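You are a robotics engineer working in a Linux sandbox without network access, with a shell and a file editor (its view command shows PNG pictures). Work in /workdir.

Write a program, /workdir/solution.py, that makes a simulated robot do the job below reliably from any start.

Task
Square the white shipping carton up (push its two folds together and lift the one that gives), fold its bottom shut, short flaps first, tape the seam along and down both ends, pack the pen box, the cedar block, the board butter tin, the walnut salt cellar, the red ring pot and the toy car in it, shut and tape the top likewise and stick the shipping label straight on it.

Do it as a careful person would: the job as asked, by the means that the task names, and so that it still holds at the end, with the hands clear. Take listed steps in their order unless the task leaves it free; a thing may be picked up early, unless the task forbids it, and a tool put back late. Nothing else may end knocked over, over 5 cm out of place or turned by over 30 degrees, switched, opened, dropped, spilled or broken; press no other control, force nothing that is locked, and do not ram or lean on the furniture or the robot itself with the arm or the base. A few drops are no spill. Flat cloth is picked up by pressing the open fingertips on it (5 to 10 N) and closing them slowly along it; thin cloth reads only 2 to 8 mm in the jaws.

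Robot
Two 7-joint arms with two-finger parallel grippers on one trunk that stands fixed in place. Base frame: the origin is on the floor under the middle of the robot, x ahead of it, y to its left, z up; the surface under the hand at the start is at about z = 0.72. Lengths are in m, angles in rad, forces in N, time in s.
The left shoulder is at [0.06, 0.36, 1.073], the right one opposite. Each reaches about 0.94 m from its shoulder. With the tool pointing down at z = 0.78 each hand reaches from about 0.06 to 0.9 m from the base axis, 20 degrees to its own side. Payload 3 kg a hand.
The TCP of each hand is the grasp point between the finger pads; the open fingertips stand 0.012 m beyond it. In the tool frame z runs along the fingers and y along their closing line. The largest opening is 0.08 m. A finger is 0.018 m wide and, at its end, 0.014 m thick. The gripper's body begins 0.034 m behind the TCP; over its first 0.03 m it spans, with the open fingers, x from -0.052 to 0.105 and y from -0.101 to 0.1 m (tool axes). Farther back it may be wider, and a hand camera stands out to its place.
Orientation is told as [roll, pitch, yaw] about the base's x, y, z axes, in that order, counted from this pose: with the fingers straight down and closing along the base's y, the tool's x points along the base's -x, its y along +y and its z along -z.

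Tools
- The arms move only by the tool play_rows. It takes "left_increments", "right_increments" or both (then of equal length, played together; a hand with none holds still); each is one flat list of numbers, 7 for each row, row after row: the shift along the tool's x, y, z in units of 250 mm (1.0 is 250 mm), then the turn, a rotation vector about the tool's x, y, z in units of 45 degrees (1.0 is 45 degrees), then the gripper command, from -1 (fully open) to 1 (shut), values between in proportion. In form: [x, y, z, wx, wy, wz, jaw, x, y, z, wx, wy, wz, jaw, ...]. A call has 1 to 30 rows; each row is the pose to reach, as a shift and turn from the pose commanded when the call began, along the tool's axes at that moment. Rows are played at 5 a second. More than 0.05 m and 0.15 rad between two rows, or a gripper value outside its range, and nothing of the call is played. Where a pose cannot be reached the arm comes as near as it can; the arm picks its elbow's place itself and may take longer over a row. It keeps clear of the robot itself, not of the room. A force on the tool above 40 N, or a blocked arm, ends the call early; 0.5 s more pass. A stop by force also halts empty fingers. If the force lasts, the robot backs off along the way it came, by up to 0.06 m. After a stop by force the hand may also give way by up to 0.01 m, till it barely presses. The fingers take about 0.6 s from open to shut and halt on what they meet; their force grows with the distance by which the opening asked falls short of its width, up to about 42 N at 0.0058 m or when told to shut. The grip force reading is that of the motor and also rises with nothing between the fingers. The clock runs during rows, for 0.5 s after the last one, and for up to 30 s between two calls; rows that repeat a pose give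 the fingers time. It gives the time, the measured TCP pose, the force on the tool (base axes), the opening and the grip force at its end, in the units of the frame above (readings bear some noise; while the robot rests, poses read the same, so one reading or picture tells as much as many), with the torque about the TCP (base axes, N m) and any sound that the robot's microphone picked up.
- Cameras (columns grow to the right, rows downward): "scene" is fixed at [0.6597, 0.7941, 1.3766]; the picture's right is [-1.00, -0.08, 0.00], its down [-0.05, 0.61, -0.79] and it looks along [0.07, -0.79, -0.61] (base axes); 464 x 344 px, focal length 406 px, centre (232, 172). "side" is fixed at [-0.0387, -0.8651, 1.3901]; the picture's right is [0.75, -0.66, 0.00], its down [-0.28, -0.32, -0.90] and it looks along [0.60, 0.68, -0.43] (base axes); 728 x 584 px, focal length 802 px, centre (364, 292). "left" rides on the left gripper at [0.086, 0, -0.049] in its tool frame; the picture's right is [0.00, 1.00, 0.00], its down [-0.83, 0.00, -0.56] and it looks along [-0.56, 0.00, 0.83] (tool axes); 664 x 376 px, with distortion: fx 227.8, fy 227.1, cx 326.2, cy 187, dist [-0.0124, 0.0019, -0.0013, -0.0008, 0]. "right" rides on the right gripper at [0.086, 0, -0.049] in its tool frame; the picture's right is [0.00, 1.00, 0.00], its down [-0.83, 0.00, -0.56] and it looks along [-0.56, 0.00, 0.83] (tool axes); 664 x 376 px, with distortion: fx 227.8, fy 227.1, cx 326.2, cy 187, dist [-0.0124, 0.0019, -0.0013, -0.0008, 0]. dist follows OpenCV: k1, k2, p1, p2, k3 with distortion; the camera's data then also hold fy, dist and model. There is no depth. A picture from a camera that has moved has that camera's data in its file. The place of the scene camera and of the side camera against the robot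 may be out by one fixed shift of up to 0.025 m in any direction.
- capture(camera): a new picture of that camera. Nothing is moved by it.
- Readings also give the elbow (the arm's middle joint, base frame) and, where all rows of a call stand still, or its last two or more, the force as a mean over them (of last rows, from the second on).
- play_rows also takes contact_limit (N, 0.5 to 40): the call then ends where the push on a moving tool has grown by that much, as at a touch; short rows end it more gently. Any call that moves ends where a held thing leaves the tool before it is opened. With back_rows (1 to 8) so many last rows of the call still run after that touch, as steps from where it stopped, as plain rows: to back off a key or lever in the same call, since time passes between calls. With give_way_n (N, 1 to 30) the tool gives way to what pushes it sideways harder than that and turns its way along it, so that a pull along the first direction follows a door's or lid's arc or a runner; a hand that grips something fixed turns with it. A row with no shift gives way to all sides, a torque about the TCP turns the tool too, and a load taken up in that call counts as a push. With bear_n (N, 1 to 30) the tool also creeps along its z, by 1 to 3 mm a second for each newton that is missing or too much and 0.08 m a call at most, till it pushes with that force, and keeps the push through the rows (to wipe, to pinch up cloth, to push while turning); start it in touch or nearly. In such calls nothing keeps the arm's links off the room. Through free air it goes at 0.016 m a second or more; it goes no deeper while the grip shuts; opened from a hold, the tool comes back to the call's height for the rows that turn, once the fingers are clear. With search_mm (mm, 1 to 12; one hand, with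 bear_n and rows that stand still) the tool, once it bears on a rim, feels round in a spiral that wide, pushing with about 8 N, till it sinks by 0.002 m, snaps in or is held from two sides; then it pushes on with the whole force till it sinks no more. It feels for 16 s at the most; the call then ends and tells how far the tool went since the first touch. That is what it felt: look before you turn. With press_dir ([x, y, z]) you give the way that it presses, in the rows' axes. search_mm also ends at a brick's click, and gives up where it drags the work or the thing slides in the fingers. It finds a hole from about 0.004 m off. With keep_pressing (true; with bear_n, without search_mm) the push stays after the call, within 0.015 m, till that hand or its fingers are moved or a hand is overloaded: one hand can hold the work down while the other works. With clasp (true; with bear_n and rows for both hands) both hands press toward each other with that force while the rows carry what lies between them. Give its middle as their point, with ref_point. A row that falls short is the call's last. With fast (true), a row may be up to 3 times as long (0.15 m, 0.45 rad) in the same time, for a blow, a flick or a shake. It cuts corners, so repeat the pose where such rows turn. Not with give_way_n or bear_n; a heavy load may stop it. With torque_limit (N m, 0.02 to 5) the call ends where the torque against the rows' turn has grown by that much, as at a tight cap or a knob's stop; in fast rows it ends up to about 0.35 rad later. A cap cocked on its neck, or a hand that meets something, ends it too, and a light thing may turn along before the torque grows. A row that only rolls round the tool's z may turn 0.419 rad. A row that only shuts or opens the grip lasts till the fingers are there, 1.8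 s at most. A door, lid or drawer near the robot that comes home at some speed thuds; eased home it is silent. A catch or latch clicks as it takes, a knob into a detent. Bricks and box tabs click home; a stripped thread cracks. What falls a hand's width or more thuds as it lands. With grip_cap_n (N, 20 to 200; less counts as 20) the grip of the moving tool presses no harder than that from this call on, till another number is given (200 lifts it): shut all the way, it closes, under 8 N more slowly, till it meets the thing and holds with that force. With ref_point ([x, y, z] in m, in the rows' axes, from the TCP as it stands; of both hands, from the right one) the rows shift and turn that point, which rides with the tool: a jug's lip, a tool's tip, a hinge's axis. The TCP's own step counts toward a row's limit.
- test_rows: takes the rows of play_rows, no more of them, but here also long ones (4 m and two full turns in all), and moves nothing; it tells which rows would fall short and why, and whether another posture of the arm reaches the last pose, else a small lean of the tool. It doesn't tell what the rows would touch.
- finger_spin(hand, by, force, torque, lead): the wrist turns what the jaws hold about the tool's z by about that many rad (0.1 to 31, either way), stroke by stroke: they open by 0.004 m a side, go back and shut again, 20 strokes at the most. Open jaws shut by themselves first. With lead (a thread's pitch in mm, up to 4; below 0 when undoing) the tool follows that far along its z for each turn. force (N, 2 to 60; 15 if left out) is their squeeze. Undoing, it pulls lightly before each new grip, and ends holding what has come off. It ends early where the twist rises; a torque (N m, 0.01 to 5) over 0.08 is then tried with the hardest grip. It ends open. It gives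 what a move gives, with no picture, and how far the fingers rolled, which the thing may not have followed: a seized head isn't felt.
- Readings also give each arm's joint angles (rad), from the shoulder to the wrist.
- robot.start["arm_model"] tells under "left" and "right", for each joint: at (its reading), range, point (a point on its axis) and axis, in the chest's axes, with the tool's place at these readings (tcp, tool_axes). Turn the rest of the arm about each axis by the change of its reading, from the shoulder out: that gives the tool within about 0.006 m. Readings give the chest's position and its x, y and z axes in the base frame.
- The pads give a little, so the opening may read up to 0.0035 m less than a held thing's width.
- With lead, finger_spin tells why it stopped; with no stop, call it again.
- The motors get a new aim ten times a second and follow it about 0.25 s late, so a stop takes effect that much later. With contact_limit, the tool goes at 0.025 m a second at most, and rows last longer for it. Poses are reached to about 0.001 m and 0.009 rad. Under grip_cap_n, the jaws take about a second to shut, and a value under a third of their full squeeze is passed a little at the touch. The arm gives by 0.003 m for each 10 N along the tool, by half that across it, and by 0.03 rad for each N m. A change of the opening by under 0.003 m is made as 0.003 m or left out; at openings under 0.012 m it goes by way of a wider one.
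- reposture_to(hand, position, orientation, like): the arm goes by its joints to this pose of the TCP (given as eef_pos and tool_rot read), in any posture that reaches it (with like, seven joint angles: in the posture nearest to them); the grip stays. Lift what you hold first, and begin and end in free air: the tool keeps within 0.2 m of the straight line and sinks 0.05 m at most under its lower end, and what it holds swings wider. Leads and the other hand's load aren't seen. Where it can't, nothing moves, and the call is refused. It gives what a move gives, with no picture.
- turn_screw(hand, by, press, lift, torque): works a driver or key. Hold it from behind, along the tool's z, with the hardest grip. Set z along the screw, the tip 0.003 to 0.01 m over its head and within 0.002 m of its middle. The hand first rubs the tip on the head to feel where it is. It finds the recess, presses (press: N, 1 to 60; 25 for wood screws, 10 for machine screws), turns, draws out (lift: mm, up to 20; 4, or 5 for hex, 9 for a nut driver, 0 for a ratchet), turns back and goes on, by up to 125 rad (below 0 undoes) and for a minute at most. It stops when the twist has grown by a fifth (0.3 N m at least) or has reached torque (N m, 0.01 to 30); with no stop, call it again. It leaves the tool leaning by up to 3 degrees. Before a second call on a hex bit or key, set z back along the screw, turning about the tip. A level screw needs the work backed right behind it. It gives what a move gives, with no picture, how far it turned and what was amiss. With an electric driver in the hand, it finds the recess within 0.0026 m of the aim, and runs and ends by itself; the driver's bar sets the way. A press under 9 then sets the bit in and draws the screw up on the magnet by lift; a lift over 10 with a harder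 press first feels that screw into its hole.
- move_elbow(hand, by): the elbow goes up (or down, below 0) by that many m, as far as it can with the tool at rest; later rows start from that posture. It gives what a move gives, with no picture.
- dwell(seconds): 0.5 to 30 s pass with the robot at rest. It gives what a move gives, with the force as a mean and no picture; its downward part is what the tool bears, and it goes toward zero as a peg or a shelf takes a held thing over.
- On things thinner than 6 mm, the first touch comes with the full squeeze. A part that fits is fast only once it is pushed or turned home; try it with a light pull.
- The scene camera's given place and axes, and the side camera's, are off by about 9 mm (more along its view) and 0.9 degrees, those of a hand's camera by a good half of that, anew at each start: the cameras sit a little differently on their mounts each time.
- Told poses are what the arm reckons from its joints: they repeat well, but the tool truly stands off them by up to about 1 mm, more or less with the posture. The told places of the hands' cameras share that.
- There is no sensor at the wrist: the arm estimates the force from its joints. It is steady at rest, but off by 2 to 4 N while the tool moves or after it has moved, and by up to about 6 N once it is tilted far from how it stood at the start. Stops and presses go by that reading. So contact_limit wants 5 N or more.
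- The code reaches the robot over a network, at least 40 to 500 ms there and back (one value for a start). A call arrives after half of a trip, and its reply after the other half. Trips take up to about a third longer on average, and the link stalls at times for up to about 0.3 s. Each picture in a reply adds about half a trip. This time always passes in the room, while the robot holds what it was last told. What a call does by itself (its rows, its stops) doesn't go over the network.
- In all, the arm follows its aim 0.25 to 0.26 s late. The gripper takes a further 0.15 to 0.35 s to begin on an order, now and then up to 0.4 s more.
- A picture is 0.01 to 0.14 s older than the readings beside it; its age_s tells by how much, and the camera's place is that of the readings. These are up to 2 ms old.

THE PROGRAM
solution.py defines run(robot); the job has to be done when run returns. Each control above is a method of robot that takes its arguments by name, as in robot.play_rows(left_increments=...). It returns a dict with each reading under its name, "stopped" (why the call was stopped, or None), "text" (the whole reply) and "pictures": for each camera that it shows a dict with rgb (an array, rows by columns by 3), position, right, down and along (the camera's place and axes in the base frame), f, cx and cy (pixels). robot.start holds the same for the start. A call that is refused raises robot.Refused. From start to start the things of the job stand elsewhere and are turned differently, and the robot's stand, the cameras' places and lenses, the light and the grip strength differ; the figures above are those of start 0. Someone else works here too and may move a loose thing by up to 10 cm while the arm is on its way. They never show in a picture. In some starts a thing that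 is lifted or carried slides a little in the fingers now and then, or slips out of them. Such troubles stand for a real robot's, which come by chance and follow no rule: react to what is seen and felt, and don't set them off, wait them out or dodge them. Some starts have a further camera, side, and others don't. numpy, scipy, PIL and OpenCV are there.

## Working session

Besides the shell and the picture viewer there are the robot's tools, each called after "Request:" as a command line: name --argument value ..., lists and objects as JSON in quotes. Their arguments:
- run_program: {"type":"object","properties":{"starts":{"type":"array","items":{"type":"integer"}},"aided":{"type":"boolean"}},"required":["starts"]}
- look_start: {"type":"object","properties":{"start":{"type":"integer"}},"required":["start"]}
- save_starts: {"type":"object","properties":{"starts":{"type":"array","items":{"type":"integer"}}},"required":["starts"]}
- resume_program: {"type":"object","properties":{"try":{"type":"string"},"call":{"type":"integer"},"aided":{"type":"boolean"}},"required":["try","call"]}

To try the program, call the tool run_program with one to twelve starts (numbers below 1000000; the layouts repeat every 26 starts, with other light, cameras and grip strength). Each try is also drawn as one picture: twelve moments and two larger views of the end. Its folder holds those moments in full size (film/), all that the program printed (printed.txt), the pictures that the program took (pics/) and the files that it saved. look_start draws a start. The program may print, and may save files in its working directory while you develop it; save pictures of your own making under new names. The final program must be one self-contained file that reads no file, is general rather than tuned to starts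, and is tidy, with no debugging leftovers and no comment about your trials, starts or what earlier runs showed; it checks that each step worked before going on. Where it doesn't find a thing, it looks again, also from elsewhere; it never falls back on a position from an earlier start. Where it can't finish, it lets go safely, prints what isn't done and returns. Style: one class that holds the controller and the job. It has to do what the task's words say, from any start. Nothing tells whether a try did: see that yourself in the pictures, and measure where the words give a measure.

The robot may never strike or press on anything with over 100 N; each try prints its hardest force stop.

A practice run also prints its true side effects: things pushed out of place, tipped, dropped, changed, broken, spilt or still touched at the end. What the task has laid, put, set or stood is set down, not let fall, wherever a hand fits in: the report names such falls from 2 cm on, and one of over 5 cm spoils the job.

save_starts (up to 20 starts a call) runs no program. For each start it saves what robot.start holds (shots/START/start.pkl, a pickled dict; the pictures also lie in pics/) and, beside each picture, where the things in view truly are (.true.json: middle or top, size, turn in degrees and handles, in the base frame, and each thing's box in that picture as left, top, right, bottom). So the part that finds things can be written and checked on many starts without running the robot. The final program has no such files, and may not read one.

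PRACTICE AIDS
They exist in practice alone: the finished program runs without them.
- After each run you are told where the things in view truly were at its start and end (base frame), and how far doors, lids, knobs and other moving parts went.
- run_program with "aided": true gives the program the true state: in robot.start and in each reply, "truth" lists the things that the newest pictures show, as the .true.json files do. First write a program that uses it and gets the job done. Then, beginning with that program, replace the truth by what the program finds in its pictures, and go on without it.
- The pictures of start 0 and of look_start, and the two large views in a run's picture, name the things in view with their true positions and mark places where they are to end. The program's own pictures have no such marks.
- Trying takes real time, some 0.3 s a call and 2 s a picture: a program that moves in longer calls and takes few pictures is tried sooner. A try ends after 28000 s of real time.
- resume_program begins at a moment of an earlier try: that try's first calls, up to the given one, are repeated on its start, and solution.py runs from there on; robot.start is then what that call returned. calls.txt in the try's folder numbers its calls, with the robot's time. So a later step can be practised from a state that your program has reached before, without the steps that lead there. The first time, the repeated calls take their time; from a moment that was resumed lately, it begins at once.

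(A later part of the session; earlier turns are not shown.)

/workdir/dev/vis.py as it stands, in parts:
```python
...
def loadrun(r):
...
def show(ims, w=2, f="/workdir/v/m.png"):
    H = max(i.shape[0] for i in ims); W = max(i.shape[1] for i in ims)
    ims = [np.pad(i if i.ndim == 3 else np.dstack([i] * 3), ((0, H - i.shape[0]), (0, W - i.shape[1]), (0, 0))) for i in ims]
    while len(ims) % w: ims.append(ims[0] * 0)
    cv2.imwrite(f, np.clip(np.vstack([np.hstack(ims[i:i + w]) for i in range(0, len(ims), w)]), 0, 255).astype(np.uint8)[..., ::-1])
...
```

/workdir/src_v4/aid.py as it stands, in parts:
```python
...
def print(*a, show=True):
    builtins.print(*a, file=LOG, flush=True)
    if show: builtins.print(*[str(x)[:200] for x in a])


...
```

```bash
cd /workdir; grep -n -B6 -A14 "held thing left" runs/069_start33/log.txt | grep -v "fit\|While" | cut -c1-200 | head -60; grep -n "spot tape gun" runs/069_start33/log.txt | tail -14 | cut -c1-160
```

```text
129-[136 254s] take_gun:991 | r [0.702,-0.472,0.749] e[-0.4,0.0,0.2] F[-1,1,2] g0.0269 
130-[137 256s] take_gun:992 | r [0.71,-0.472,0.75] e[-0.4,0.3,0.6] F[-2,0,0] g0.0269 
131-[138 257s] take_gun:993 | r [0.71,-0.472,0.75] e[-0.5,0.3,0.6] F[-1,0,0] g0.0220 
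132-[139 258s] take_gun:993 | r [0.71,-0.472,0.75] e[-0.5,0.4,0.6] F[-1,1,1] g0.0220 
133-[140 260s] take_gun:997 | r [0.71,-0.472,0.769] e[-0.4,-0.2,0.3] F[-1,3,-4] g0.0220 
134-[141 261s] tape:1090 | r [0.71,-0.472,0.846] e[0.0,0.0,0.0] F[-1,1,2] g0.0000 
135:   STOP 141 stopped in row 4 (right hand): the held thing left the tool; the commanded pose is now the measured one 
137-[142 262s] put_down:323 | r [0.71,-0.472,0.846] e[0.0,0.0,0.0] F[-1,1,2] g0.0000 
138-[143 263s] put_down:330 | r [0.71,-0.472,0.846] e[0.0,0.0,0.0] F[-1,1,2] g0.0000 
139-[144 266s] let_go:337 | l [0.59,-0.064,0.952] e[-0.5,-0.6,-2.3] F[0,-1,-1] g0.0499 | r [0.7,-0.472,0.875] e[-0.7,-0.5,-0.1] F[0,0,1] g0.0100 
140-[145 267s] reset:312 | l [0.591,-0.063,1.047] e[0.3,0.7,-3.1] F[-1,-1,-3] g0.0496 
141-[147 270s] reset:312 | r [0.701,-0.471,1.05] e[-0.5,-0.2,-0.1] F[0,1,0] g0.0100 
142-[149 273s] rise:303 | l [0.52,0.28,1.06] e[-0.1,-0.1,-0.1] F[1,-1,-3] g0.0496 | r [0.52,-0.4,1.06] e[0.0,-0.2,0.3] F[1,1,0] g0.0100 
143-[150 276s] find_carton:585 | l [0.577,0.078,1.125] e[-0.5,-0.1,0.1] F[1,0,-3] g0.0796 | r [0.577,-0.239,1.126] e[-0.2,-0.2,1.0] F[0,0,1] g0.0800 
144-[151 277s] look:372 | l [0.577,0.078,1.125] e[-0.6,-0.0,0.1] F[1,0,-3] g0.0796 | r [0.577,-0.239,1.124] e[-0.2,-0.3,-0.2] F[0,0,1] g0.0800 
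146-   true [ 0.6705 -0.081 ] -12 [52.5, 87.5, 52.6, 87.5] 
147-[154 280s] tape:1087 | r [0.52,-0.4,1.06] e[-0.3,-0.3,-0.3] F[-1,2,0] g0.0800 
148-[155 282s] straddle:964 | l [0.592,-0.064,0.995] e[-0.6,-0.8,0.7] F[-1,1,-2] g0.0796 
149-[156 287s] straddle:965 | l [0.593,-0.063,0.922] e[0.2,-0.0,5.2] F[-1,0,8] g0.0388 
150-[157 288s] sight:717 | r [0.699,-0.45,1.001] e[-0.6,-0.2,0.8] F[-1,1,0] g0.0800 
--
501-[484 889s] take_gun:992 | r [0.716,-0.471,0.75] e[0.1,0.4,0.9] F[0,1,0] g0.0269 
502-[485 891s] take_gun:993 | r [0.715,-0.471,0.75] e[-0.1,0.3,1.2] F[-1,0,2] g0.0220 
503-[486 892s] take_gun:993 | r [0.715,-0.471,0.75] e[-0.1,0.4,1.1] F[0,0,1] g0.0220 
504-[487 893s] take_gun:997 | r [0.715,-0.471,0.77] e[-0.3,0.1,0.7] F[-1,0,-4] g0.0220 
505-HEARD 488 tape the top thud
506-[488 896s] tape:1090 | r [0.715,-0.471,0.939] e[0.0,0.0,0.0] F[0,0,1] g0.0000 thud
507:   STOP 488 stopped in row 8 (right hand): the held thing left the tool; the commanded pose is now the measured one 
509-[489 897s] put_down:323 | r [0.715,-0.471,0.939] e[0.0,-0.1,0.1] F[0,0,1] g0.0000 
510-[490 898s] put_down:330 | r [0.715,-0.471,0.939] e[0.0,-0.1,0.1] F[-1,0,1] g0.0000 
511-[491 901s] let_go:337 | l [0.583,-0.062,0.868] e[0.3,0.2,-2.5] F[0,1,-1] g0.0506 | r [0.706,-0.47,0.968] e[-0.3,0.4,0.3] F[1,1,0] g0.0100 
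512-[492 902s] reset:312 | l [0.582,-0.062,1.047] e[-0.1,0.3,-3.4] F[1,-1,-2] g0.0503 
513-[494 905s] reset:312 | r [0.706,-0.471,1.051] e[-0.6,-0.4,0.8] F[0,-1,-1] g0.0100 
514-[496 907s] rise:303 | l [0.52,0.28,1.06] e[0.1,-0.1,-0.1] F[0,-1,-2] g0.0503 | r [0.52,-0.4,1.06] e[-0.0,-0.4,0.2] F[-1,1,0] g0.0100 
515-[497 909s] find_carton:585 | l [0.568,0.079,1.041] e[-0.1,-0.4,-0.3] F[0,0,-3] g0.0800 | r [0.569,-0.238,1.042] e[0.1,0.7,0.4] F[-1,0,0] g0.0800 
516-[498 910s] look:372 | l [0.568,0.079,1.041] e[-0.1,-0.2,0.1] F[1,-1,-4] g0.0800 | r [0.568,-0.238,1.041] e[-0.1,0.1,0.0] F[-1,0,1] g0.0800 
518-   true [ 0.6675 -0.0805] -12 [52.3, 87.5, 52.5, 87.5] box [-0.084,-0.005,0.019] y-90.0 t0; block [0.099,0.035,0.018] y-102.0 t0; tin [0.043,0.028,0.02] y-97.0 t0; cellar [0.084,-0.029,0.026] y-92
519-[501 914s] tape:1087 | r [0.52,-0.4,1.06] e[-0.1,-0.2,0.4] F[-1,1,1] g0.0800 
520-[502 916s] straddle:964 | l [0.589,-0.063,0.911] e[-0.4,-0.2,-0.1] F[0,-2,-2] g0.0800 
521-[503 920s] straddle:965 | l [0.589,-0.064,0.839] e[0.3,-0.9,5.0] F[2,-1,8] g0.0390 
522-[504 922s] sight:717 | r [0.7,-0.45,1.0] e[0.2,0.1,-0.1] F[-1,0,1] g0.0800 
495:   spot tape gun 0.94 [ 0.7073 -0.4711  0.72  ] -1.5 None
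498:   spot tape gun 0.78 [ 0.7081 -0.4711  0.72  ] -2.2 ([0.742, -0.456, 0.749], -2.0, 0)
524:   spot tape gun 0.31 [ 0.9876 -0.5368  0.72  ] 11.0 None
527:   spot tape gun 0.37 [ 0.6638 -0.5775  0.72  ] 49.3 None
530:   spot tape gun 0.31 [ 0.9931 -0.5642  0.72  ] 13.7 None
545:   spot tape gun 0.32 [ 0.9951 -0.5285  0.72  ] 7.0 None
548:   spot tape gun 0.37 [ 0.6523 -0.5774  0.72  ] 48.3 None
551:   spot tape gun 0.31 [ 0.9938 -0.5656  0.72  ] 14.5 None
566:   spot tape gun 0.31 [ 0.9899 -0.5413  0.72  ] 5.5 None
569:   spot tape gun 0.33 [ 0.99   -0.4619  0.72  ] -42.5 None
572:   spot tape gun 0.31 [ 0.9989 -0.5729  0.72  ] 21.5 None
587:   spot tape gun 0.31 [ 0.9862 -0.4929  0.72  ] -18.8 None
590:   spot tape gun 0.34 [ 0.987  -0.5135  0.72  ] -3.8 None
593:   spot tape gun 0.31 [ 0.9939 -0.5635  0.72  ] 13.0 None
```

View /workdir/runs/069_start33/film.png

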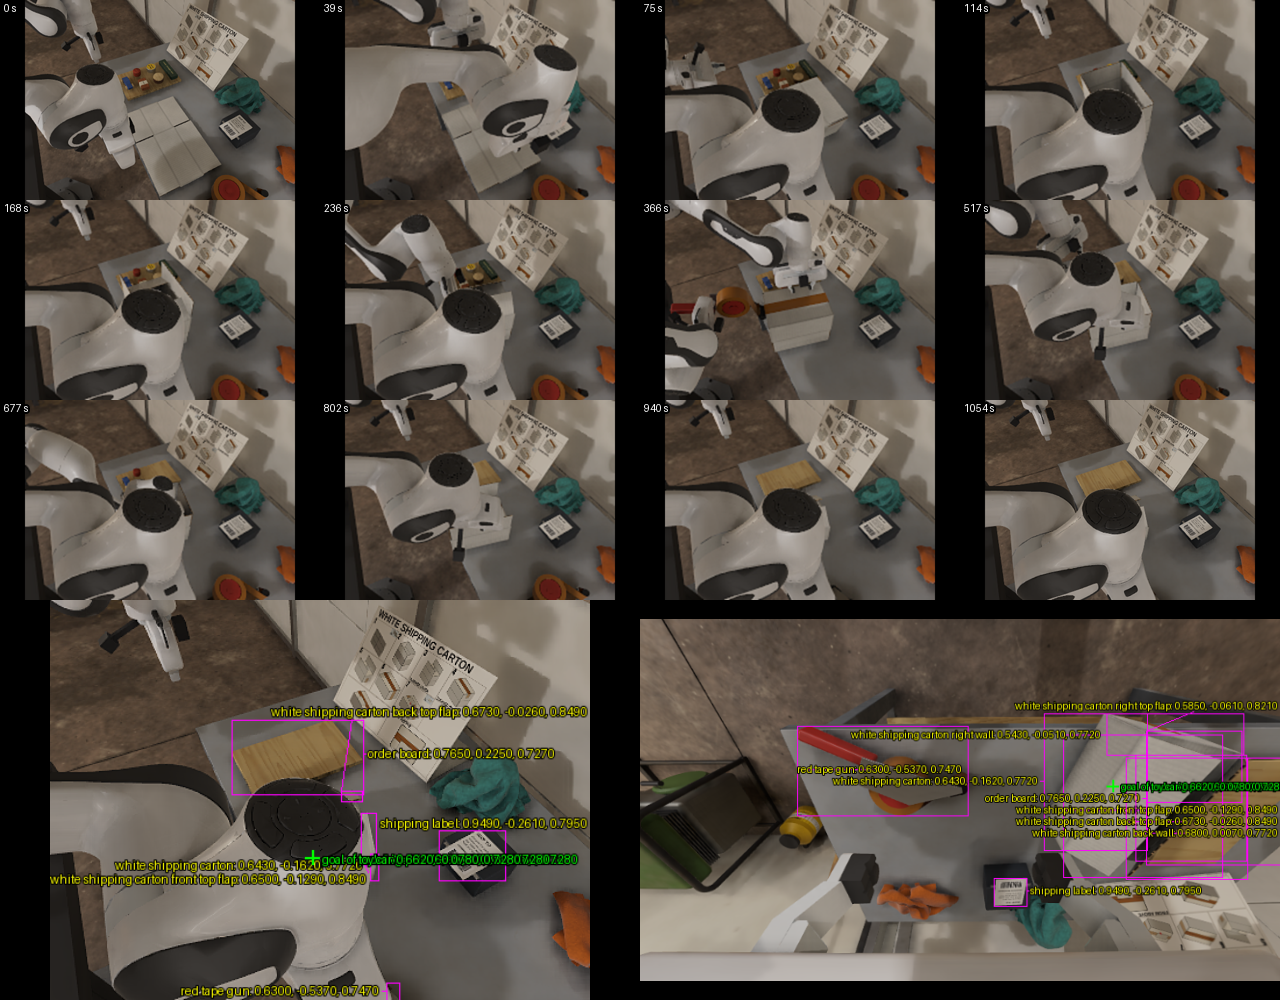

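```bash
cd /workdir; cat dev/vis.py; ls runs/069_start33/view_5[01]* ; grep -n "def spot" -B1 -A75 src/p2z_fit.py
```

```text
import sys, glob, pickle, numpy as np, cv2, math, time
src = "".join(open(f).read() for f in sorted(glob.glob("/workdir/src/p[0-8]*.py")))
M = {}; exec(compile(src, "job", "exec"), M); globals().update({k: v for k, v in M.items() if not k.startswith("__")})
np.set_printoptions(suppress=True, precision=4, linewidth=170)
def rundir(r): return glob.glob(f"/workdir/runs/{r}*")[0] if isinstance(r, str) else glob.glob(f"/workdir/runs/{r:03d}_*")[0]
def loadrun(r):
    d = rundir(r); out = [pickle.load(open(f, "rb")) for f in sorted(glob.glob(d + "/**/view_*.pkl", recursive=True))]
    st = max(glob.glob(d + "/**/state_*.pkl", recursive=True), key=lambda f: pickle.load(open(f, "rb"))["calls"])
    job = CartonPacker.__new__(CartonPacker); job.__dict__.update(pickle.load(open(st, "rb")))
    for o in out:
        o["view"].pose = o["view"].told @ job.correction[o["view"].hand]
        r_, g_, b_ = np.log(o["view"].rgb.astype(np.float32) + 12).transpose(2, 0, 1); o["view"].tones = np.dstack([(r_ + g_ + b_) / 3, r_ - g_, g_ - b_])
        o["view"].slopes = {}; o["view"].clear = job.clear_part(o["view"].K, o["view"].rgb.shape[:2])
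        o["T"] = {t["name"].replace("white shipping carton", "C"): t for t in o["truth"] or []}
    return job, out
def pj(v, P):
    Q = (np.asarray(P, float) - v.pose[:3, 3]) @ v.pose[:3, :3]
    return (Q / Q[..., 2:]) @ v.K.T[:, :2]
def show(ims, w=2, f="/workdir/v/m.png"):
    H = max(i.shape[0] for i in ims); W = max(i.shape[1] for i in ims)
    ims = [np.pad(i if i.ndim == 3 else np.dstack([i] * 3), ((0, H - i.shape[0]), (0, W - i.shape[1]), (0, 0))) for i in ims]
    while len(ims) % w: ims.append(ims[0] * 0)
    cv2.imwrite(f, np.clip(np.vstack([np.hstack(ims[i:i + w]) for i in range(0, len(ims), w)]), 0, 255).astype(np.uint8)[..., ::-1])
def ortho(v, z, x0, x1, y0, y1, res):
    xs, ys = np.meshgrid(np.arange(x1, x0, -res), np.arange(y1, y0, -res), indexing="ij")
    uv = pj(v, np.dstack([xs, ys, xs * 0 + z])).astype(np.float32)
    return cv2.remap(v.rgb, uv[..., 0], uv[..., 1], cv2.INTER_CUBIC), (lambda P: np.stack([(y1 - np.asarray(P)[..., 1]) / res, (x1 - np.asarray(P)[..., 0]) / res], -1))
def poly(im, uv, col=(0, 255, 0), closed=True):
    cv2.polylines(im, [np.round(np.asarray(uv) * 16).astype(np.int32)], closed, col, 1, cv2.LINE_AA, 4)
def outline(t, top=True):
    c = np.array(t["centre"]); a, b, h = t["size"]; R = turn(Z, t["yaw"])
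    if abs(a - b) < 1e-4: P = np.array([[cos(k), sin(k), 0] for k in range(0, 360, 10)]) * a / 2
    else: P = np.array([[1, 1, 0], [1, -1, 0], [-1, -1, 0], [-1, 1, 0]]) * [a / 2, b / 2, 0]
    return c + P @ R.T + Z * h / 2 * (1 if top else -1)
def draw(job, v, outline, p, scale=1, snap=True):
    im = cv2.resize((v.rgb * (0.6 + 0.4 * v.clear[..., None]) * 1.3).clip(0, 255).astype(np.uint8), None, fx=scale, fy=scale, interpolation=cv2.INTER_CUBIC)
    e = job.snap(v, outline, p, 2); uv = job.project(v, outline(p, v.pose[:3, 3])[0][e[0]]); m = job.misses(v, outline, p, e)
    for q, w, d in zip(uv, e[3], m):
        cv2.circle(im, tuple(np.round(((q + .5) * scale - .5) * 16).astype(int).tolist()), 16, (0, 255, 0) if w > .4 and abs(d) < w else (255, 0, 0), -1, cv2.LINE_AA, 4)
    return im
runs/069_start33/view_500_right.pkl
runs/069_start33/view_506_right.pkl
runs/069_start33/view_509_right.pkl
runs/069_start33/view_512_right.pkl
316-
317:    def spot(self, view, name, near, reach):
318-        """How well a thing is seen within reach of a pose, and its pose."""
319-        solids = SOLIDS[name]
320-        turnable = any(width or u for _, _, width, u, *_ in solids)
321-        T = self.match(view, solids, near, reach, np.arange(0, 360, 10) if turnable else [0], 0.003)[1]
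322-        if name in GOODS:
323-            ring = apply(T, [(GOODS[name].width / 2 + 0.015) * turn(Z, angle) @ X for angle in range(0, 360, 6)])
324-            T[2, 3] = TABLE + BOARD_TOP * (self.coverage(view, "board", ring) > self.coverage(view, "table", ring))
325-        T = self.match(view, solids, T, 0.02, np.arange(-8, 9, 4) if turnable else [0], 0.0015)[1]
326-        return self.match(view, solids, T, 0.004, np.arange(-3, 3.1, 0.75) if turnable else [0], 0.0007)
327-
328-    def sight(self, hand, names, lookouts):
329-        """The poses of things, of which the first has to be found. Looks from one lookout after the other till all
330-        are plainly seen; each lookout is a tool pose with the middle of what it covers."""
331-        best = dict.fromkeys(names, (0.4, None))
332-        for lookout, area in lookouts:
333-            wanted = [name for name in names if best[name][0] < 0.55]
334-            if wanted:
335-                self.travel(**{hand: [self.lifted(hand, 0.97), (lookout, 0.08)]})
336-                view = self.look(hand)[0]
337-                best.update({name: max(best[name], self.spot(view, name, area, 0.24), key=lambda found: found[0])
338-                             for name in wanted})
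339-        if best[names[0]][1] is None:
340-            raise Trouble(f"the {names[0]} cannot be found")
341-        return {name: T for name, (_, T) in best.items() if T is not None}
342-
343-    def home_in(self, hand, name, T, hover):
344-        """Look at a thing from its hover pose till two looks agree."""
345-        for _ in range(3):
346-            self.travel(**{hand: [raised(hover(T), max(0.0, self.aimed[hand][2, 3] - hover(T)[2, 3])), hover(T)]})
347-            before = T
348-            score, T = self.spot(self.look(hand)[0], name, before, 0.06)
349-            if score < 0.35:
350-                break
351-            if np.linalg.norm(T[:2, 3] - before[:2, 3]) < 0.012:
352-                return T
353-        raise Trouble(f"the {name} is not where it was seen")
354-
```

```bash
cd /workdir; sed -n 255,316p src/p2z_fit.py; cat > /tmp/a.py <<'E'
exec(open('/workdir/dev/vis.py').read())
job,V=loadrun("069_start33")
W=[o for o in V if o["call"] in (506,509,512)]+[o for o in V if 470<o["call"]<480 and o["view"].hand=="right"][-1:]
for o in W: print(o["call"], o["T"].get("red tape gun"))
show([o["view"].rgb*1.3 for o in W])
E
python3 /tmp/a.py
```

```text
    @staticmethod
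    def likeness(tones, colour):
        low, high = np.transpose(TONES[colour])
        inside = np.minimum(tones - low, high - tones) / [0.3, 0.07, 0.09]
        return np.prod(np.clip(0.5 + inside, 0, 1), -1).astype(np.float32)

    @staticmethod
    def edge_directions(image, step, faint):
        """Cosine and sine of twice the edges' angles, fading where the change over a millimetre is faint."""
        smooth = cv2.GaussianBlur(np.float32(image), (0, 0), 0.0012 / step)
        gx, gy = (np.atleast_3d(cv2.Sobel(smooth, -1, dx, 1 - dx)) / (8000 * step) for dx in (1, 0))
        xx, yy, xy = (gx * gx).sum(2), (gy * gy).sum(2), (gx * gy).sum(2)
        return np.dstack([xx - yy, 2 * xy]) / (xx + yy + faint ** 2)[..., None]

    def paint(self, view, solids, T, level, step, size):
        """One mask for each solid of a thing at T, as the camera sees it cast on a level plane."""
        eye, canvas = view.pose[:3, 3], np.zeros((2 * size + 1,) * 2, np.uint8)
        for k, (_, length, width, u, v, low, high) in enumerate(solids):
            rim = ([(a * length / 2, b * width / 2) for a in (1, -1) for b in (1, -1)] if width
                   else [(cos(a) * length / 2, sin(a) * length / 2) for a in range(0, 360, 15)])
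            rays = apply(T, [[u + a, v + b, z] for a, b in rim for z in (low, high)]) - eye
            cast = (eye + rays * (level - eye[2]) / rays[:, 2:] - T[:3, 3])[:, 1::-1] / step + size
            cv2.fillConvexPoly(canvas, cv2.convexHull(np.round(cast * 16).astype(np.int32)), k + 1, cv2.LINE_8, 4)
        return [(canvas == k + 1).astype(np.float32) for k in range(len(solids))]

    def match(self, view, solids, T, reach, turns, step):
        """The shift and turn of a thing from T at which its colours fit the picture best, and how well they do."""
        level = T[2, 3] + np.mean([solid[5:] for solid in solids])
        size = int((max(math.hypot(abs(u) + length / 2, abs(v) + (width or length) / 2) + high - low
                        for _, length, width, u, v, low, high in solids) + 0.012) / step)
        steps = int(reach / step)
        grid = np.mgrid[-size - steps:size + steps + 1, -size - steps:size + steps + 1].transpose(1, 2, 0) * step
        pixels = self.project(view, np.dstack([T[:2, 3] + grid, np.full(grid.shape[:2], level)]))
        tones, clear = self.sample(view.tones, pixels) - self.white[view.hand], self.sample(view.clear, pixels)
        colours = {solid[0] for solid in solids} - {None}
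        likeness = {colour: clear * self.likeness(tones, colour) for colour in colours}
        best = (-1, T)
        for angle in turns:
            turned = frame(T[:3, 3], turn(Z, angle) @ T[:3, :3])
            masks, score = self.paint(view, solids, turned, level, step, size), 0
            for colour in colours:
                mask = sum(mask for mask, solid in zip(masks, solids) if solid[0] == colour)
                core, halo = (cv2.GaussianBlur(mask, (0, 0), blur / step) for blur in (0.0015, 0.006))
                kernel = core - 0.7 * halo
                fit = cv2.matchTemplate(likeness[colour], kernel / (np.sum(kernel * mask) + 1), cv2.TM_CCORR)
                score = score + fit / len(colours)
            if len(turns) == 1:  # a round thing has to show its rim as well
                rim = self.edge_directions(masks[-1], step, 1)
                edges = self.edge_directions(tones * [1, 2, 2], step, 0.015) * clear[..., None]
                score = score * np.maximum(cv2.matchTemplate(edges, rim / np.linalg.norm(rim, axis=2).sum(), cv2.TM_CCORR), 0)
            i, j = np.unravel_index(score.argmax(), score.shape)
            if score[i, j] > best[0]:
                best = (score[i, j], shifted(turned, step * np.array([i - steps, j - steps, 0])))
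        return best

    def coverage(self, view, colour, points):
        """The share of these points that has that colour, over the last axis of points."""
        pixels = self.project(view, points)
        likeness = self.likeness(self.sample(view.tones, pixels) - self.white[view.hand], colour)
        return np.mean(likeness * self.sample(view.clear, pixels), -1)

506 None
509 None
512 None
478 None
```

View /workdir/v/m.png

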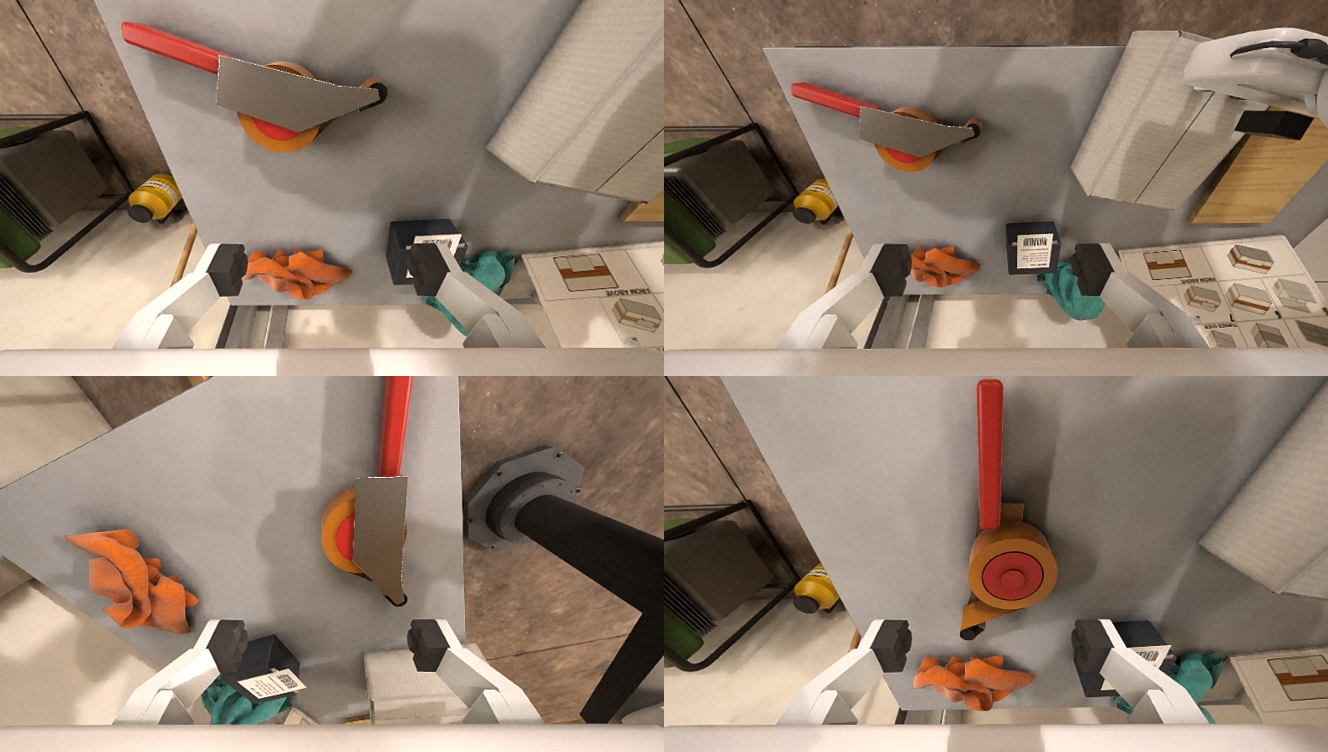

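```bash
cd /workdir; echo ---38; grep -n -B8 -A2 "passed its limit" runs/069_start38/log.txt | grep -v While | cut -c1-190 | head -12; grep -n "fit\|true" runs/069_start38/log.txt | sed -n 4,12p | cut -c1-150; echo ---26; awk '/== 8 tape/,/== 9 put/' runs/069_start26/log.txt | grep -n "   tape\|rip\|snap\|true\|press_roller\|roll" | cut -c1-230 | head -50
```

```text
---38
53-   fit [ 0.6687 -0.0783] [-90.7, 91.4, -0.2, 0.3, 0.8, 1.2] 0.84
54-   true [ 0.668  -0.0785] -91 [0.0, -0.0, 0.0, 0.0] 
55-== 3 fold the bottom's first short flap call=67 t=123 real=142
56-[68 127s] park:307 | l [0.52,0.28,1.06] e[-0.3,-0.0,-0.2] F[2,-1,0] g0.0800 
57-[69 130s] fold_short_flap:915 | r [0.693,-0.205,1.009] e[-0.6,0.0,0.2] F[-1,0,-2] g0.0000 
58-[70 131s] fold_short_flap:916 | r [0.692,-0.205,1.009] e[-0.2,-0.2,0.4] F[0,1,-1] g0.0000 
59-[71 132s] fold_short_flap:917 | r [0.693,-0.205,1.001] e[-0.4,0.4,3.9] F[0,1,8] g0.0000 
60-[72 134s] fold_short_flap:918 | r [0.693,-0.189,1.0] e[0.0,0.0,0.0] F[1,1,4] g0.0090 
61:   STOP 72 stopped in row 5 (right hand): the force on the tool passed its limit at 40 N (the readings are from after the stop); the commanded pose is now the me 
63-[73 136s] let_go:337 | l [0.52,0.28,1.09] e[0.0,0.2,0.0] F[-1,0,-1] g0.0800 | r [0.693,-0.189,1.028] e[0.2,0.2,-1.8] F[0,0,0] g0.0190 
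64-[74 137s] reset:312 | l [0.52,0.28,1.09] e[0.1,0.0,-0.3] F[-1,0,-1] g0.0800 
53:   fit [ 0.6687 -0.0783] [-90.7, 91.4, -0.2, 0.3, 0.8, 1.2] 0.84
54:   true [ 0.668  -0.0785] -91 [0.0, -0.0, 0.0, 0.0] 
69:   fit [ 0.669  -0.0656] [-90.0, 90.2, -0.1, 1.6, 0.6, 0.4] 0.84
70:   true [ 0.6685 -0.0655] -90 [0.0, 1.0, 0.0, -0.0] 
80:   fit [ 0.6633 -0.0679] [-87.8, 87.8, -0.2, 64.1, 0.5, 1.4] 0.84
81:   true [ 0.663  -0.0685] -88 [0.0, 63.5, -0.0, -0.0] 
93:   fit [ 0.6657 -0.0665] [-88.0, 87.8, -1.4, 64.1, 0.8, 63.9] 0.83
94:   true [ 0.665 -0.067] -88 [-1.0, 63.5, -0.0, 63.9] 
106:   fit [ 0.6694 -0.0798] [-10.6, 87.4, 0.3, 63.8, 0.2, 64.1] 0.85
---26
21:[143 304s] tape_far_end:1036 | r [0.866,-0.12,1.028] e[-0.7,-0.2,-0.0] F[0,2,-4] g0.0218 G22 roller[0.147,-0.046] give[0.0,-1.2,-0.2] 
22:[144 306s] press_roller:1027 | r [0.852,-0.118,1.028] e[1.3,-0.8,-0.0] F[4,3,-5] g0.0218 G22 roller[0.131,-0.046] give[4.3,-0.6,-0.9] 
23:[145 307s] press_roller:1027 | r [0.849,-0.117,1.028] e[1.0,-0.2,0.1] F[5,2,-5] g0.0221 G21 roller[0.128,-0.046] give[4.5,0.3,-0.9] 
24:[146 308s] press_roller:1027 | r [0.846,-0.117,1.029] e[1.0,-0.3,0.6] F[5,5,-4] g0.0224 G22 roller[0.125,-0.046] give[5.2,0.8,-0.6] 
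25:[147 309s] press_roller:1027 | r [0.844,-0.116,1.029] e[2.0,-0.4,0.6] F[4,3,-5] g0.0226 G22 roller[0.122,-0.046] give[6.7,0.6,-0.7] 
26:[148 310s] press_roller:1027 | r [0.84,-0.117,1.029] e[1.6,-1.6,0.6] F[8,3,-4] g0.0229 G22 roller[0.119,-0.046] give[7.0,-1.2,-0.9] 
27:[149 313s] tape_far_end:1038 | r [0.837,-0.116,1.069] e[1.8,-1.3,0.5] F[5,2,-5] g0.0231 G22 roller[0.115,-0.006] give[6.5,-1.6,-0.8] rip
28:[150 318s] tape_far_end:1039 | r [0.786,-0.106,1.104] e[-0.5,-0.6,-0.3] F[2,3,-5] g0.0218 G21 roller[0.111,0.023] give[-0.8,-1.6,-0.3] 
29:[151 320s] press_roller:1027 | r [0.786,-0.105,1.098] e[-0.4,-0.4,-0.2] F[1,4,-4] g0.0218 G22 roller[0.11,0.0165] give[0.0,0.3,-0.2] 
30:[152 321s] press_roller:1027 | r [0.786,-0.106,1.097] e[0.0,-0.6,2.7] F[0,2,4] g0.0218 G22 roller[0.11,0.0135] give[0.1,0.6,2.7] rip
31:[153 322s] press_roller:1027 | r [0.786,-0.105,1.097] e[-0.3,-0.4,5.6] F[0,1,10] g0.0218 G22 roller[0.11,0.0105] give[0.4,0.9,5.6] 
32:[154 325s] tape_seam:1045 | r [0.727,-0.094,1.097] e[0.5,-0.2,3.5] F[3,2,8] g0.0218 G22 roller[0.05,0.0098] give[2.9,2.3,3.5] 
37:[159 340s] tape_seam:1050 | r [0.538,-0.057,1.094] e[0.3,-0.2,2.6] F[1,1,7] g0.0221 G23 roller[-0.112,0.0098] give[3.3,0.8,3.1] snap
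38:[161 353s] tape_close_end:1054 | r [0.374,-0.026,0.972] e[-0.8,-0.4,-0.3] F[0,3,-5] g0.0218 G22 roller[-0.145,-0.009] give[-1.1,-0.9,-0.9] 
41:[164 358s] press_roller:1027 | r [0.383,-0.027,0.972] e[-0.8,-0.3,-0.3] F[-1,3,-6] g0.0218 G22 roller[-0.136,-0.009] give[-1.1,-0.8,-1.0] 
42:[165 359s] press_roller:1027 | r [0.386,-0.027,0.972] e[-0.4,0.3,-0.5] F[0,2,-6] g0.0218 G22 roller[-0.134,-0.009] give[-0.7,-0.2,-1.3] 
43:[166 360s] press_roller:1027 | r [0.387,-0.028,0.972] e[-1.5,-0.0,-0.6] F[-4,4,-5] g0.0218 G22 roller[-0.132,-0.009] give[-2.0,-0.1,-1.8] 
44:[167 361s] press_roller:1027 | r [0.388,-0.028,0.971] e[-1.8,0.4,-1.3] F[-3,3,-5] g0.0221 G22 roller[-0.13,-0.009] give[-2.5,0.7,-2.8] 
45:[168 362s] press_roller:1027 | r [0.39,-0.028,0.972] e[-2.0,0.3,-0.7] F[-6,2,-5] g0.0221 G22 roller[-0.128,-0.009] give[-2.9,0.6,-2.6] 
46:[169 363s] press_roller:1027 | r [0.391,-0.028,0.971] e[-2.6,0.1,-1.1] F[-6,2,-5] g0.0224 G22 roller[-0.126,-0.009] give[-3.6,0.7,-3.1] 
47:[170 366s] tape_close_end:1059 | r [0.393,-0.029,0.934] e[-2.2,0.1,-1.0] F[-4,5,-4] g0.0226 G22 roller[-0.125,-0.046] give[-2.9,0.3,-2.5] 
48:[171 371s] tape_close_end:1063 | r [0.446,-0.039,0.998] e[-0.3,0.4,-0.1] F[0,2,-5] g0.0231 G22 roller[-0.1215,-0.046] give[0.2,0.4,0.3] 
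49:[172 373s] tape_close_end:1063 | r [0.457,-0.042,1.006] e[0.4,-0.2,0.2] F[0,3,-5] g0.0231 G22 roller[-0.1209,-0.046] give[0.6,-0.5,0.4] 
50:[173 374s] tape_close_end:1063 | r [0.467,-0.043,1.012] e[-0.7,0.2,-0.3] F[-2,3,-6] g0.0231 G22 roller[-0.1203,-0.046] give[-1.4,0.2,-0.7] 
51:[174 376s] tape_close_end:1063 | r [0.475,-0.045,1.016] e[-0.3,-0.1,-0.6] F[-5,3,-6] g0.0234 G22 roller[-0.1199,-0.046] give[-2.1,-0.4,-1.6] 
52:[175 378s] return_gun:1075 | r [0.428,-0.036,1.017] e[0.0,-0.2,0.1] F[2,2,-4] g0.0231 G22 roller[-0.1678,-0.046] give[0.7,-0.7,0.4] 
56:[180 394s] return_gun:1080 | r [0.717,-0.487,0.969] e[-0.3,0.1,-0.4] F[-1,1,-3] g0.0218 G22 roller[0.2949,0.062] give[-0.3,0.2,-0.9] 
57:[181 395s] put_down:323 | r [0.718,-0.487,0.968] e[0.1,-0.2,-0.9] F[0,1,-4] g0.0218 G22 roller[0.2949,0.062] give[0.1,-0.2,-0.8] 
58:[182 398s] put_down:326 | r [0.718,-0.487,0.769] e[0.2,-0.3,0.0] F[0,0,-2] g0.0218 G22 roller[0.2949,-0.138] give[0.2,-0.2,1.0] 
59:[183 400s] put_down:327 | r [0.718,-0.488,0.767] e[0.0,0.0,0.0] F[2,0,-3] g0.0218 G22 roller[0.2955,-0.1382] give[0.0,0.0,0.0] 
61:[184 402s] put_down:328 | r [0.718,-0.488,0.768] e[0.2,0.0,0.1] F[-1,0,0] g0.0460 G0 roller[0.2955,-0.1382] give[0.2,-0.1,-1.3] 
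69:   true [ 0.6785 -0.0845] -11 [89.9, 89.7, 90.0, 89.7] 
73:   tape left 0.0 0.0 0.0 0.0 0.0 0.0 0.0 0.0 0.0 0.0 0.0 1.0
74:   tape right 0.0 0.0 0.0 0.0 0.0 0.0 0.0 0.0 0.0 0.0 0.0 1.0
94:[219 468s] tape_far_end:1036 | r [0.87,-0.119,1.03] e[-0.1,0.2,1.7] F[1,1,-5] g0.0221 G22 roller[0.147,-0.046] give[0.6,1.3,1.5] 
95:[220 470s] press_roller:1027 | r [0.856,-0.117,1.029] e[1.7,-0.7,0.4] F[4,3,-4] g0.0221 G22 roller[0.131,-0.046] give[5.1,-1.2,-0.6] rip
96:[221 471s] press_roller:1027 | r [0.853,-0.117,1.029] e[1.5,-1.0,0.9] F[6,4,-6] g0.0221 G22 roller[0.128,-0.046] give[6.1,-1.6,-0.4] 
97:[222 472s] press_roller:1027 | r [0.85,-0.117,1.029] e[2.2,-1.2,0.6] F[6,2,-4] g0.0221 G22 roller[0.125,-0.046] give[7.3,-1.6,-0.8] 
98:[223 473s] press_roller:1027 | r [0.847,-0.117,1.03] e[2.2,-1.5,1.1] F[6,3,-4] g0.0226 G22 roller[0.122,-0.046] give[7.3,-1.9,-0.3] 
99:[224 474s] press_roller:1027 | r [0.844,-0.115,1.03] e[2.0,-0.6,1.2] F[6,5,-5] g0.0229 G21 roller[0.119,-0.046] give[7.0,-1.0,-0.2] 
100:[225 477s] tape_far_end:1038 | r [0.84,-0.115,1.068] e[2.1,-1.4,0.1] F[6,3,-7] g0.0231 G22 roller[0.115,-0.006] give[7.1,-1.6,-1.3] rip, rip
101:[226 482s] tape_far_end:1039 | r [0.79,-0.105,1.104] e[0.0,-0.2,-0.2] F[1,1,-4] g0.0221 G22 roller[0.111,0.023] give[0.0,-0.3,-0.2] 
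102:[227 484s] press_roller:1027 | r [0.789,-0.105,1.098] e[-0.2,0.1,-0.1] F[0,2,-3] g0.0221 G22 roller[0.11,0.0165] give[-0.5,0.2,-0.1] 
103:[228 484s] press_roller:1027 | r [0.789,-0.105,1.097] e[-0.3,0.2,2.7] F[0,2,3] g0.0221 G22 roller[0.11,0.0135] give[-0.1,0.1,2.7] rip
104:[229 486s] press_roller:1027 | r [0.789,-0.105,1.097] e[-0.3,0.0,5.5] F[-1,3,8] g0.0221 G23 roller[0.11,0.0105] give[-0.2,0.3,5.5] 
105:[230 489s] tape_seam:1045 | r [0.731,-0.095,1.097] e[0.8,-0.6,4.0] F[2,2,5] g0.0221 G22 roller[0.05,0.0098] give[2.6,0.3,4.0] rip, rip
110:[235 505s] tape_seam:1050 | r [0.54,-0.062,1.094] e[0.4,-0.6,3.4] F[3,2,6] g0.0221 G22 roller[-0.112,0.0098] give[3.2,-0.6,3.9] rip, rip, rip, rip
111:[237 518s] tape_close_end:1054 | r [0.377,-0.033,0.972] e[-0.2,-1.0,-0.6] F[1,3,-4] g0.0221 G22 roller[-0.145,-0.009] give[-0.5,-0.9,-1.4] 
114:[240 523s] press_roller:1027 | r [0.386,-0.034,0.972] e[-0.6,0.1,-0.2] F[0,1,-5] g0.0221 G22 roller[-0.136,-0.009] give[-0.9,0.1,-0.8] 
115:[241 524s] press_roller:1027 | r [0.388,-0.034,0.972] e[-0.5,-0.2,-0.7] F[-2,5,-4] g0.0221 G22 roller[-0.134,-0.009] give[-1.1,-0.1,-1.8] 
```

```bash
cd /workdir; awk '/== 15 pack/,/== 16 pack/' runs/069_start37/log.txt | grep -v "fit\|look:\|reset:\|rise:\|find_carton\|let_go\|While\|pack:\|toy car\|   true" | cut -c1-150 | head -70; cat > /tmp/a.py <<'E'
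exec(open('/workdir/dev/vis.py').read())
job,V=loadrun("069_start37")
W=[o for o in V if "pot" in o["step"] and o["view"].hand=="left" and not any("find_carton" in w for w in o["where"])]
print([o["call"] for o in W])
W=W[2:8]
show([o["view"].rgb[:300,130:530]*1.3 for o in W],3)
E
python3 /tmp/a.py
```

```text
== 15 pack the red ring pot call=345 t=696 real=746
[347 702s] sight:717 | l [0.72,0.22,0.981] e[-0.0,0.1,0.6] F[1,-1,2] g0.0798 
   spot red ring pot 0.95 [0.7198 0.274  0.735 ] -90.0 ([0.72, 0.275, 0.752], -90.0, 0)
[350 707s] home_in:728 | l [0.72,0.274,0.818] e[0.6,0.0,1.0] F[-1,0,2] g0.0798 
   spot red ring pot 0.93 [0.7191 0.2733 0.735 ] -90.0 ([0.72, 0.275, 0.752], -90.0, 0)
[353 709s] pick:1204 | l [0.719,0.277,0.792] e[0.1,0.0,-0.4] F[-1,0,2] g0.0798 
[354 711s] pick:1205 | l [0.719,0.277,0.792] e[0.0,-0.2,-0.4] F[-1,0,2] g0.0584 
[355 713s] pick:1206 | l [0.72,0.277,0.757] e[0.6,-0.2,-0.1] F[1,-1,3] g0.0584 
[356 716s] pick:1207 | l [0.72,0.277,0.757] e[0.5,-0.1,-0.2] F[1,-1,3] g0.0407 
[357 717s] pick:1207 | l [0.72,0.277,0.757] e[0.5,-0.1,-0.2] F[0,-1,3] g0.0407 
[358 718s] pick:1211 | l [0.719,0.277,0.777] e[-0.2,-0.1,0.2] F[0,-1,0] g0.0407 
[359 719s] pick:1212 | l [0.719,0.277,0.817] e[0.0,0.0,0.0] F[0,0,2] g0.0358 
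   STOP 359 stopped in row 2 (left hand): the held thing left the tool; the commanded pose is now the measured one 
[360 720s] put_down:323 | l [0.719,0.278,0.817] e[-0.0,0.2,0.1] F[0,0,2] g0.0053 
[361 721s] put_down:323 | l [0.719,0.278,0.817] e[-0.0,0.2,0.1] F[0,0,2] g0.0000 
[362 722s] put_down:330 | l [0.719,0.278,0.817] e[-0.0,0.2,0.1] F[0,0,2] g0.0000 
[374 742s] sight:717 | l [0.72,0.221,0.98] e[0.1,0.6,-0.1] F[-1,-1,1] g0.0799 
   spot red ring pot 0.63 [0.635  0.3175 0.72  ] -90.0 ([0.636, 0.309, 0.756], -167.0, 91)
[377 746s] home_in:728 | l [0.634,0.318,0.802] e[-0.5,0.1,0.1] F[0,0,0] g0.0799 
   spot red ring pot 0.47 [0.6492 0.301  0.72  ] -45.0 ([0.636, 0.309, 0.756], -167.0, 91)
[380 749s] home_in:728 | l [0.649,0.3,0.802] e[-0.3,-0.8,0.1] F[0,1,0] g0.0799 
   spot red ring pot 0.56 [0.6366 0.3055 0.735 ] -45.0 ([0.636, 0.309, 0.756], -167.0, 91)
[383 751s] home_in:728 | l [0.636,0.306,0.817] e[-0.7,-0.0,0.0] F[0,0,0] g0.0799 
   spot red ring pot 0.5 [0.6455 0.3062 0.72  ] -45.0 ([0.636, 0.309, 0.756], -167.0, 91)
[386 753s] pick:1204 | l [0.643,0.309,0.778] e[0.8,-0.2,1.4] F[-1,0,0] g0.0799 
[387 756s] pick:1205 | l [0.642,0.309,0.777] e[-0.3,-0.1,-0.3] F[0,0,0] g0.0573 
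[388 758s] pick:1206 | l [0.642,0.309,0.748] e[0.0,0.0,0.0] F[0,-1,3] g0.0573 
   STOP 388 stopped in row 1 (left hand): the force on the tool changed by as much as was asked; the commanded pose now lies on the row's line, as far
[400 778s] sight:717 | l [0.72,0.22,0.98] e[-0.1,0.4,0.3] F[-2,-1,0] g0.0783 
   spot red ring pot 0.62 [0.635  0.3167 0.72  ] -90.0 ([0.636, 0.308, 0.755], -167.0, 91)
[403 784s] home_in:728 | l [0.634,0.316,0.802] e[-0.4,-0.4,0.5] F[0,0,1] g0.0783 
   spot red ring pot 0.47 [0.6208 0.3001 0.72  ] -135.0 ([0.636, 0.308, 0.755], -167.0, 91)
[406 786s] home_in:728 | l [0.621,0.3,0.802] e[0.1,0.4,0.4] F[0,0,1] g0.0783 
   spot red ring pot 0.63 [0.6322 0.3068 0.735 ] -135.0 ([0.636, 0.308, 0.755], -167.0, 91)
[409 788s] home_in:728 | l [0.632,0.307,0.817] e[-0.3,-0.1,-0.3] F[-1,0,0] g0.0783 
   spot red ring pot 0.49 [0.6322 0.2993 0.72  ] -135.0 ([0.636, 0.308, 0.755], -167.0, 91)
[412 791s] pick:1204 | l [0.635,0.302,0.777] e[0.5,-0.4,0.3] F[-2,1,2] g0.0783 
[413 792s] pick:1205 | l [0.635,0.302,0.777] e[-0.4,-0.0,0.1] F[-1,0,1] g0.0582 
[414 795s] pick:1206 | l [0.634,0.302,0.748] e[0.0,0.0,0.0] F[0,0,2] g0.0582 
   STOP 414 stopped in row 1 (left hand): the force on the tool changed by as much as was asked; the commanded pose now lies on the row's line, as far
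[426 816s] sight:717 | l [0.72,0.22,0.98] e[-0.0,0.2,0.3] F[-2,-1,0] g0.0799 
   spot red ring pot 0.62 [0.635 0.316 0.72 ] -90.0 ([0.636, 0.308, 0.755], -167.0, 91)
[429 821s] home_in:728 | l [0.635,0.316,0.802] e[0.5,-0.2,0.2] F[-1,0,1] g0.0799 
   spot red ring pot 0.49 [0.632  0.2965 0.72  ] -90.0 ([0.636, 0.308, 0.755], -167.0, 91)
[432 824s] home_in:728 | l [0.631,0.297,0.802] e[-0.6,0.2,0.0] F[0,1,0] g0.0799 
   spot red ring pot 0.35 [0.6367 0.28   0.72  ] -90.0 ([0.636, 0.308, 0.755], -167.0, 91)
[435 826s] home_in:728 | l [0.636,0.28,0.802] e[-0.9,0.0,-0.1] F[-2,1,1] g0.0799 
   spot red ring pot 0.34 [0.6389 0.2882 0.72  ] -90.0 ([0.636, 0.308, 0.755], -167.0, 91)
[449 847s] sight:717 | l [0.72,0.22,0.98] e[-0.2,0.3,0.2] F[0,-1,0] g0.0799 
   spot red ring pot 0.63 [0.6343 0.3167 0.72  ] -90.0 ([0.636, 0.308, 0.755], -167.0, 91)
[452 851s] home_in:728 | l [0.634,0.317,0.802] e[-0.0,0.2,-0.5] F[-1,1,0] g0.0799 
   spot red ring pot 0.54 [0.6395 0.3067 0.735 ] -45.0 ([0.636, 0.308, 0.755], -167.0, 91)
[455 853s] pick:1204 | l [0.637,0.31,0.792] e[-0.2,0.5,0.3] F[-2,1,0] g0.0799 
[456 856s] pick:1205 | l [0.636,0.31,0.792] e[-0.4,-0.0,0.2] F[-2,0,0] g0.0570 
[457 858s] pick:1206 | l [0.637,0.31,0.757] e[-0.1,-0.0,-0.1] F[0,0,3] g0.0570 
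[458 860s] pick:1207 | l [0.636,0.31,0.757] e[-0.2,-0.1,0.0] F[0,0,3] g0.0479 
[459 861s] pick:1207 | l [0.636,0.31,0.757] e[-0.2,-0.1,0.0] F[0,0,3] g0.0479 
[460 862s] pick:1211 | l [0.637,0.309,0.778] e[-0.0,-0.1,0.8] F[0,0,0] g0.0479 
[461 863s] pick:1212 | l [0.636,0.309,0.817] e[-0.2,-0.3,0.3] F[-1,-1,-2] g0.0479 
[462 868s] set_down:1223 | l [0.658,-0.11,0.932] e[-0.2,-0.2,-0.1] F[-1,-1,0] g0.0479 
[463 875s] set_down:1224 | l [0.67,-0.112,0.764] e[-0.4,0.2,-0.0] F[-1,0,1] g0.0479 
[464 877s] set_down:1225 | l [0.67,-0.112,0.749] e[-0.5,0.4,0.2] F[0,-1,2] g0.0479 
[465 878s] set_down:1226 | l [0.67,-0.112,0.75] e[-0.4,0.4,0.5] F[0,-1,2] g0.0479 
[466 879s] set_down:1230 | l [0.67,-0.112,0.75] e[-0.4,0.4,0.5] F[0,-1,2] g0.0559 
[467 881s] set_down:1233 | l [0.673,-0.112,0.782] e[0.2,0.2,0.1] F[-1,0,0] g0.0638 
-- 15 pack the red ring pot: 5 tries, call 473
[349, 352, 376, 379, 382, 385, 402, 405, 408, 411, 428, 431, 434, 437, 451, 454]
```

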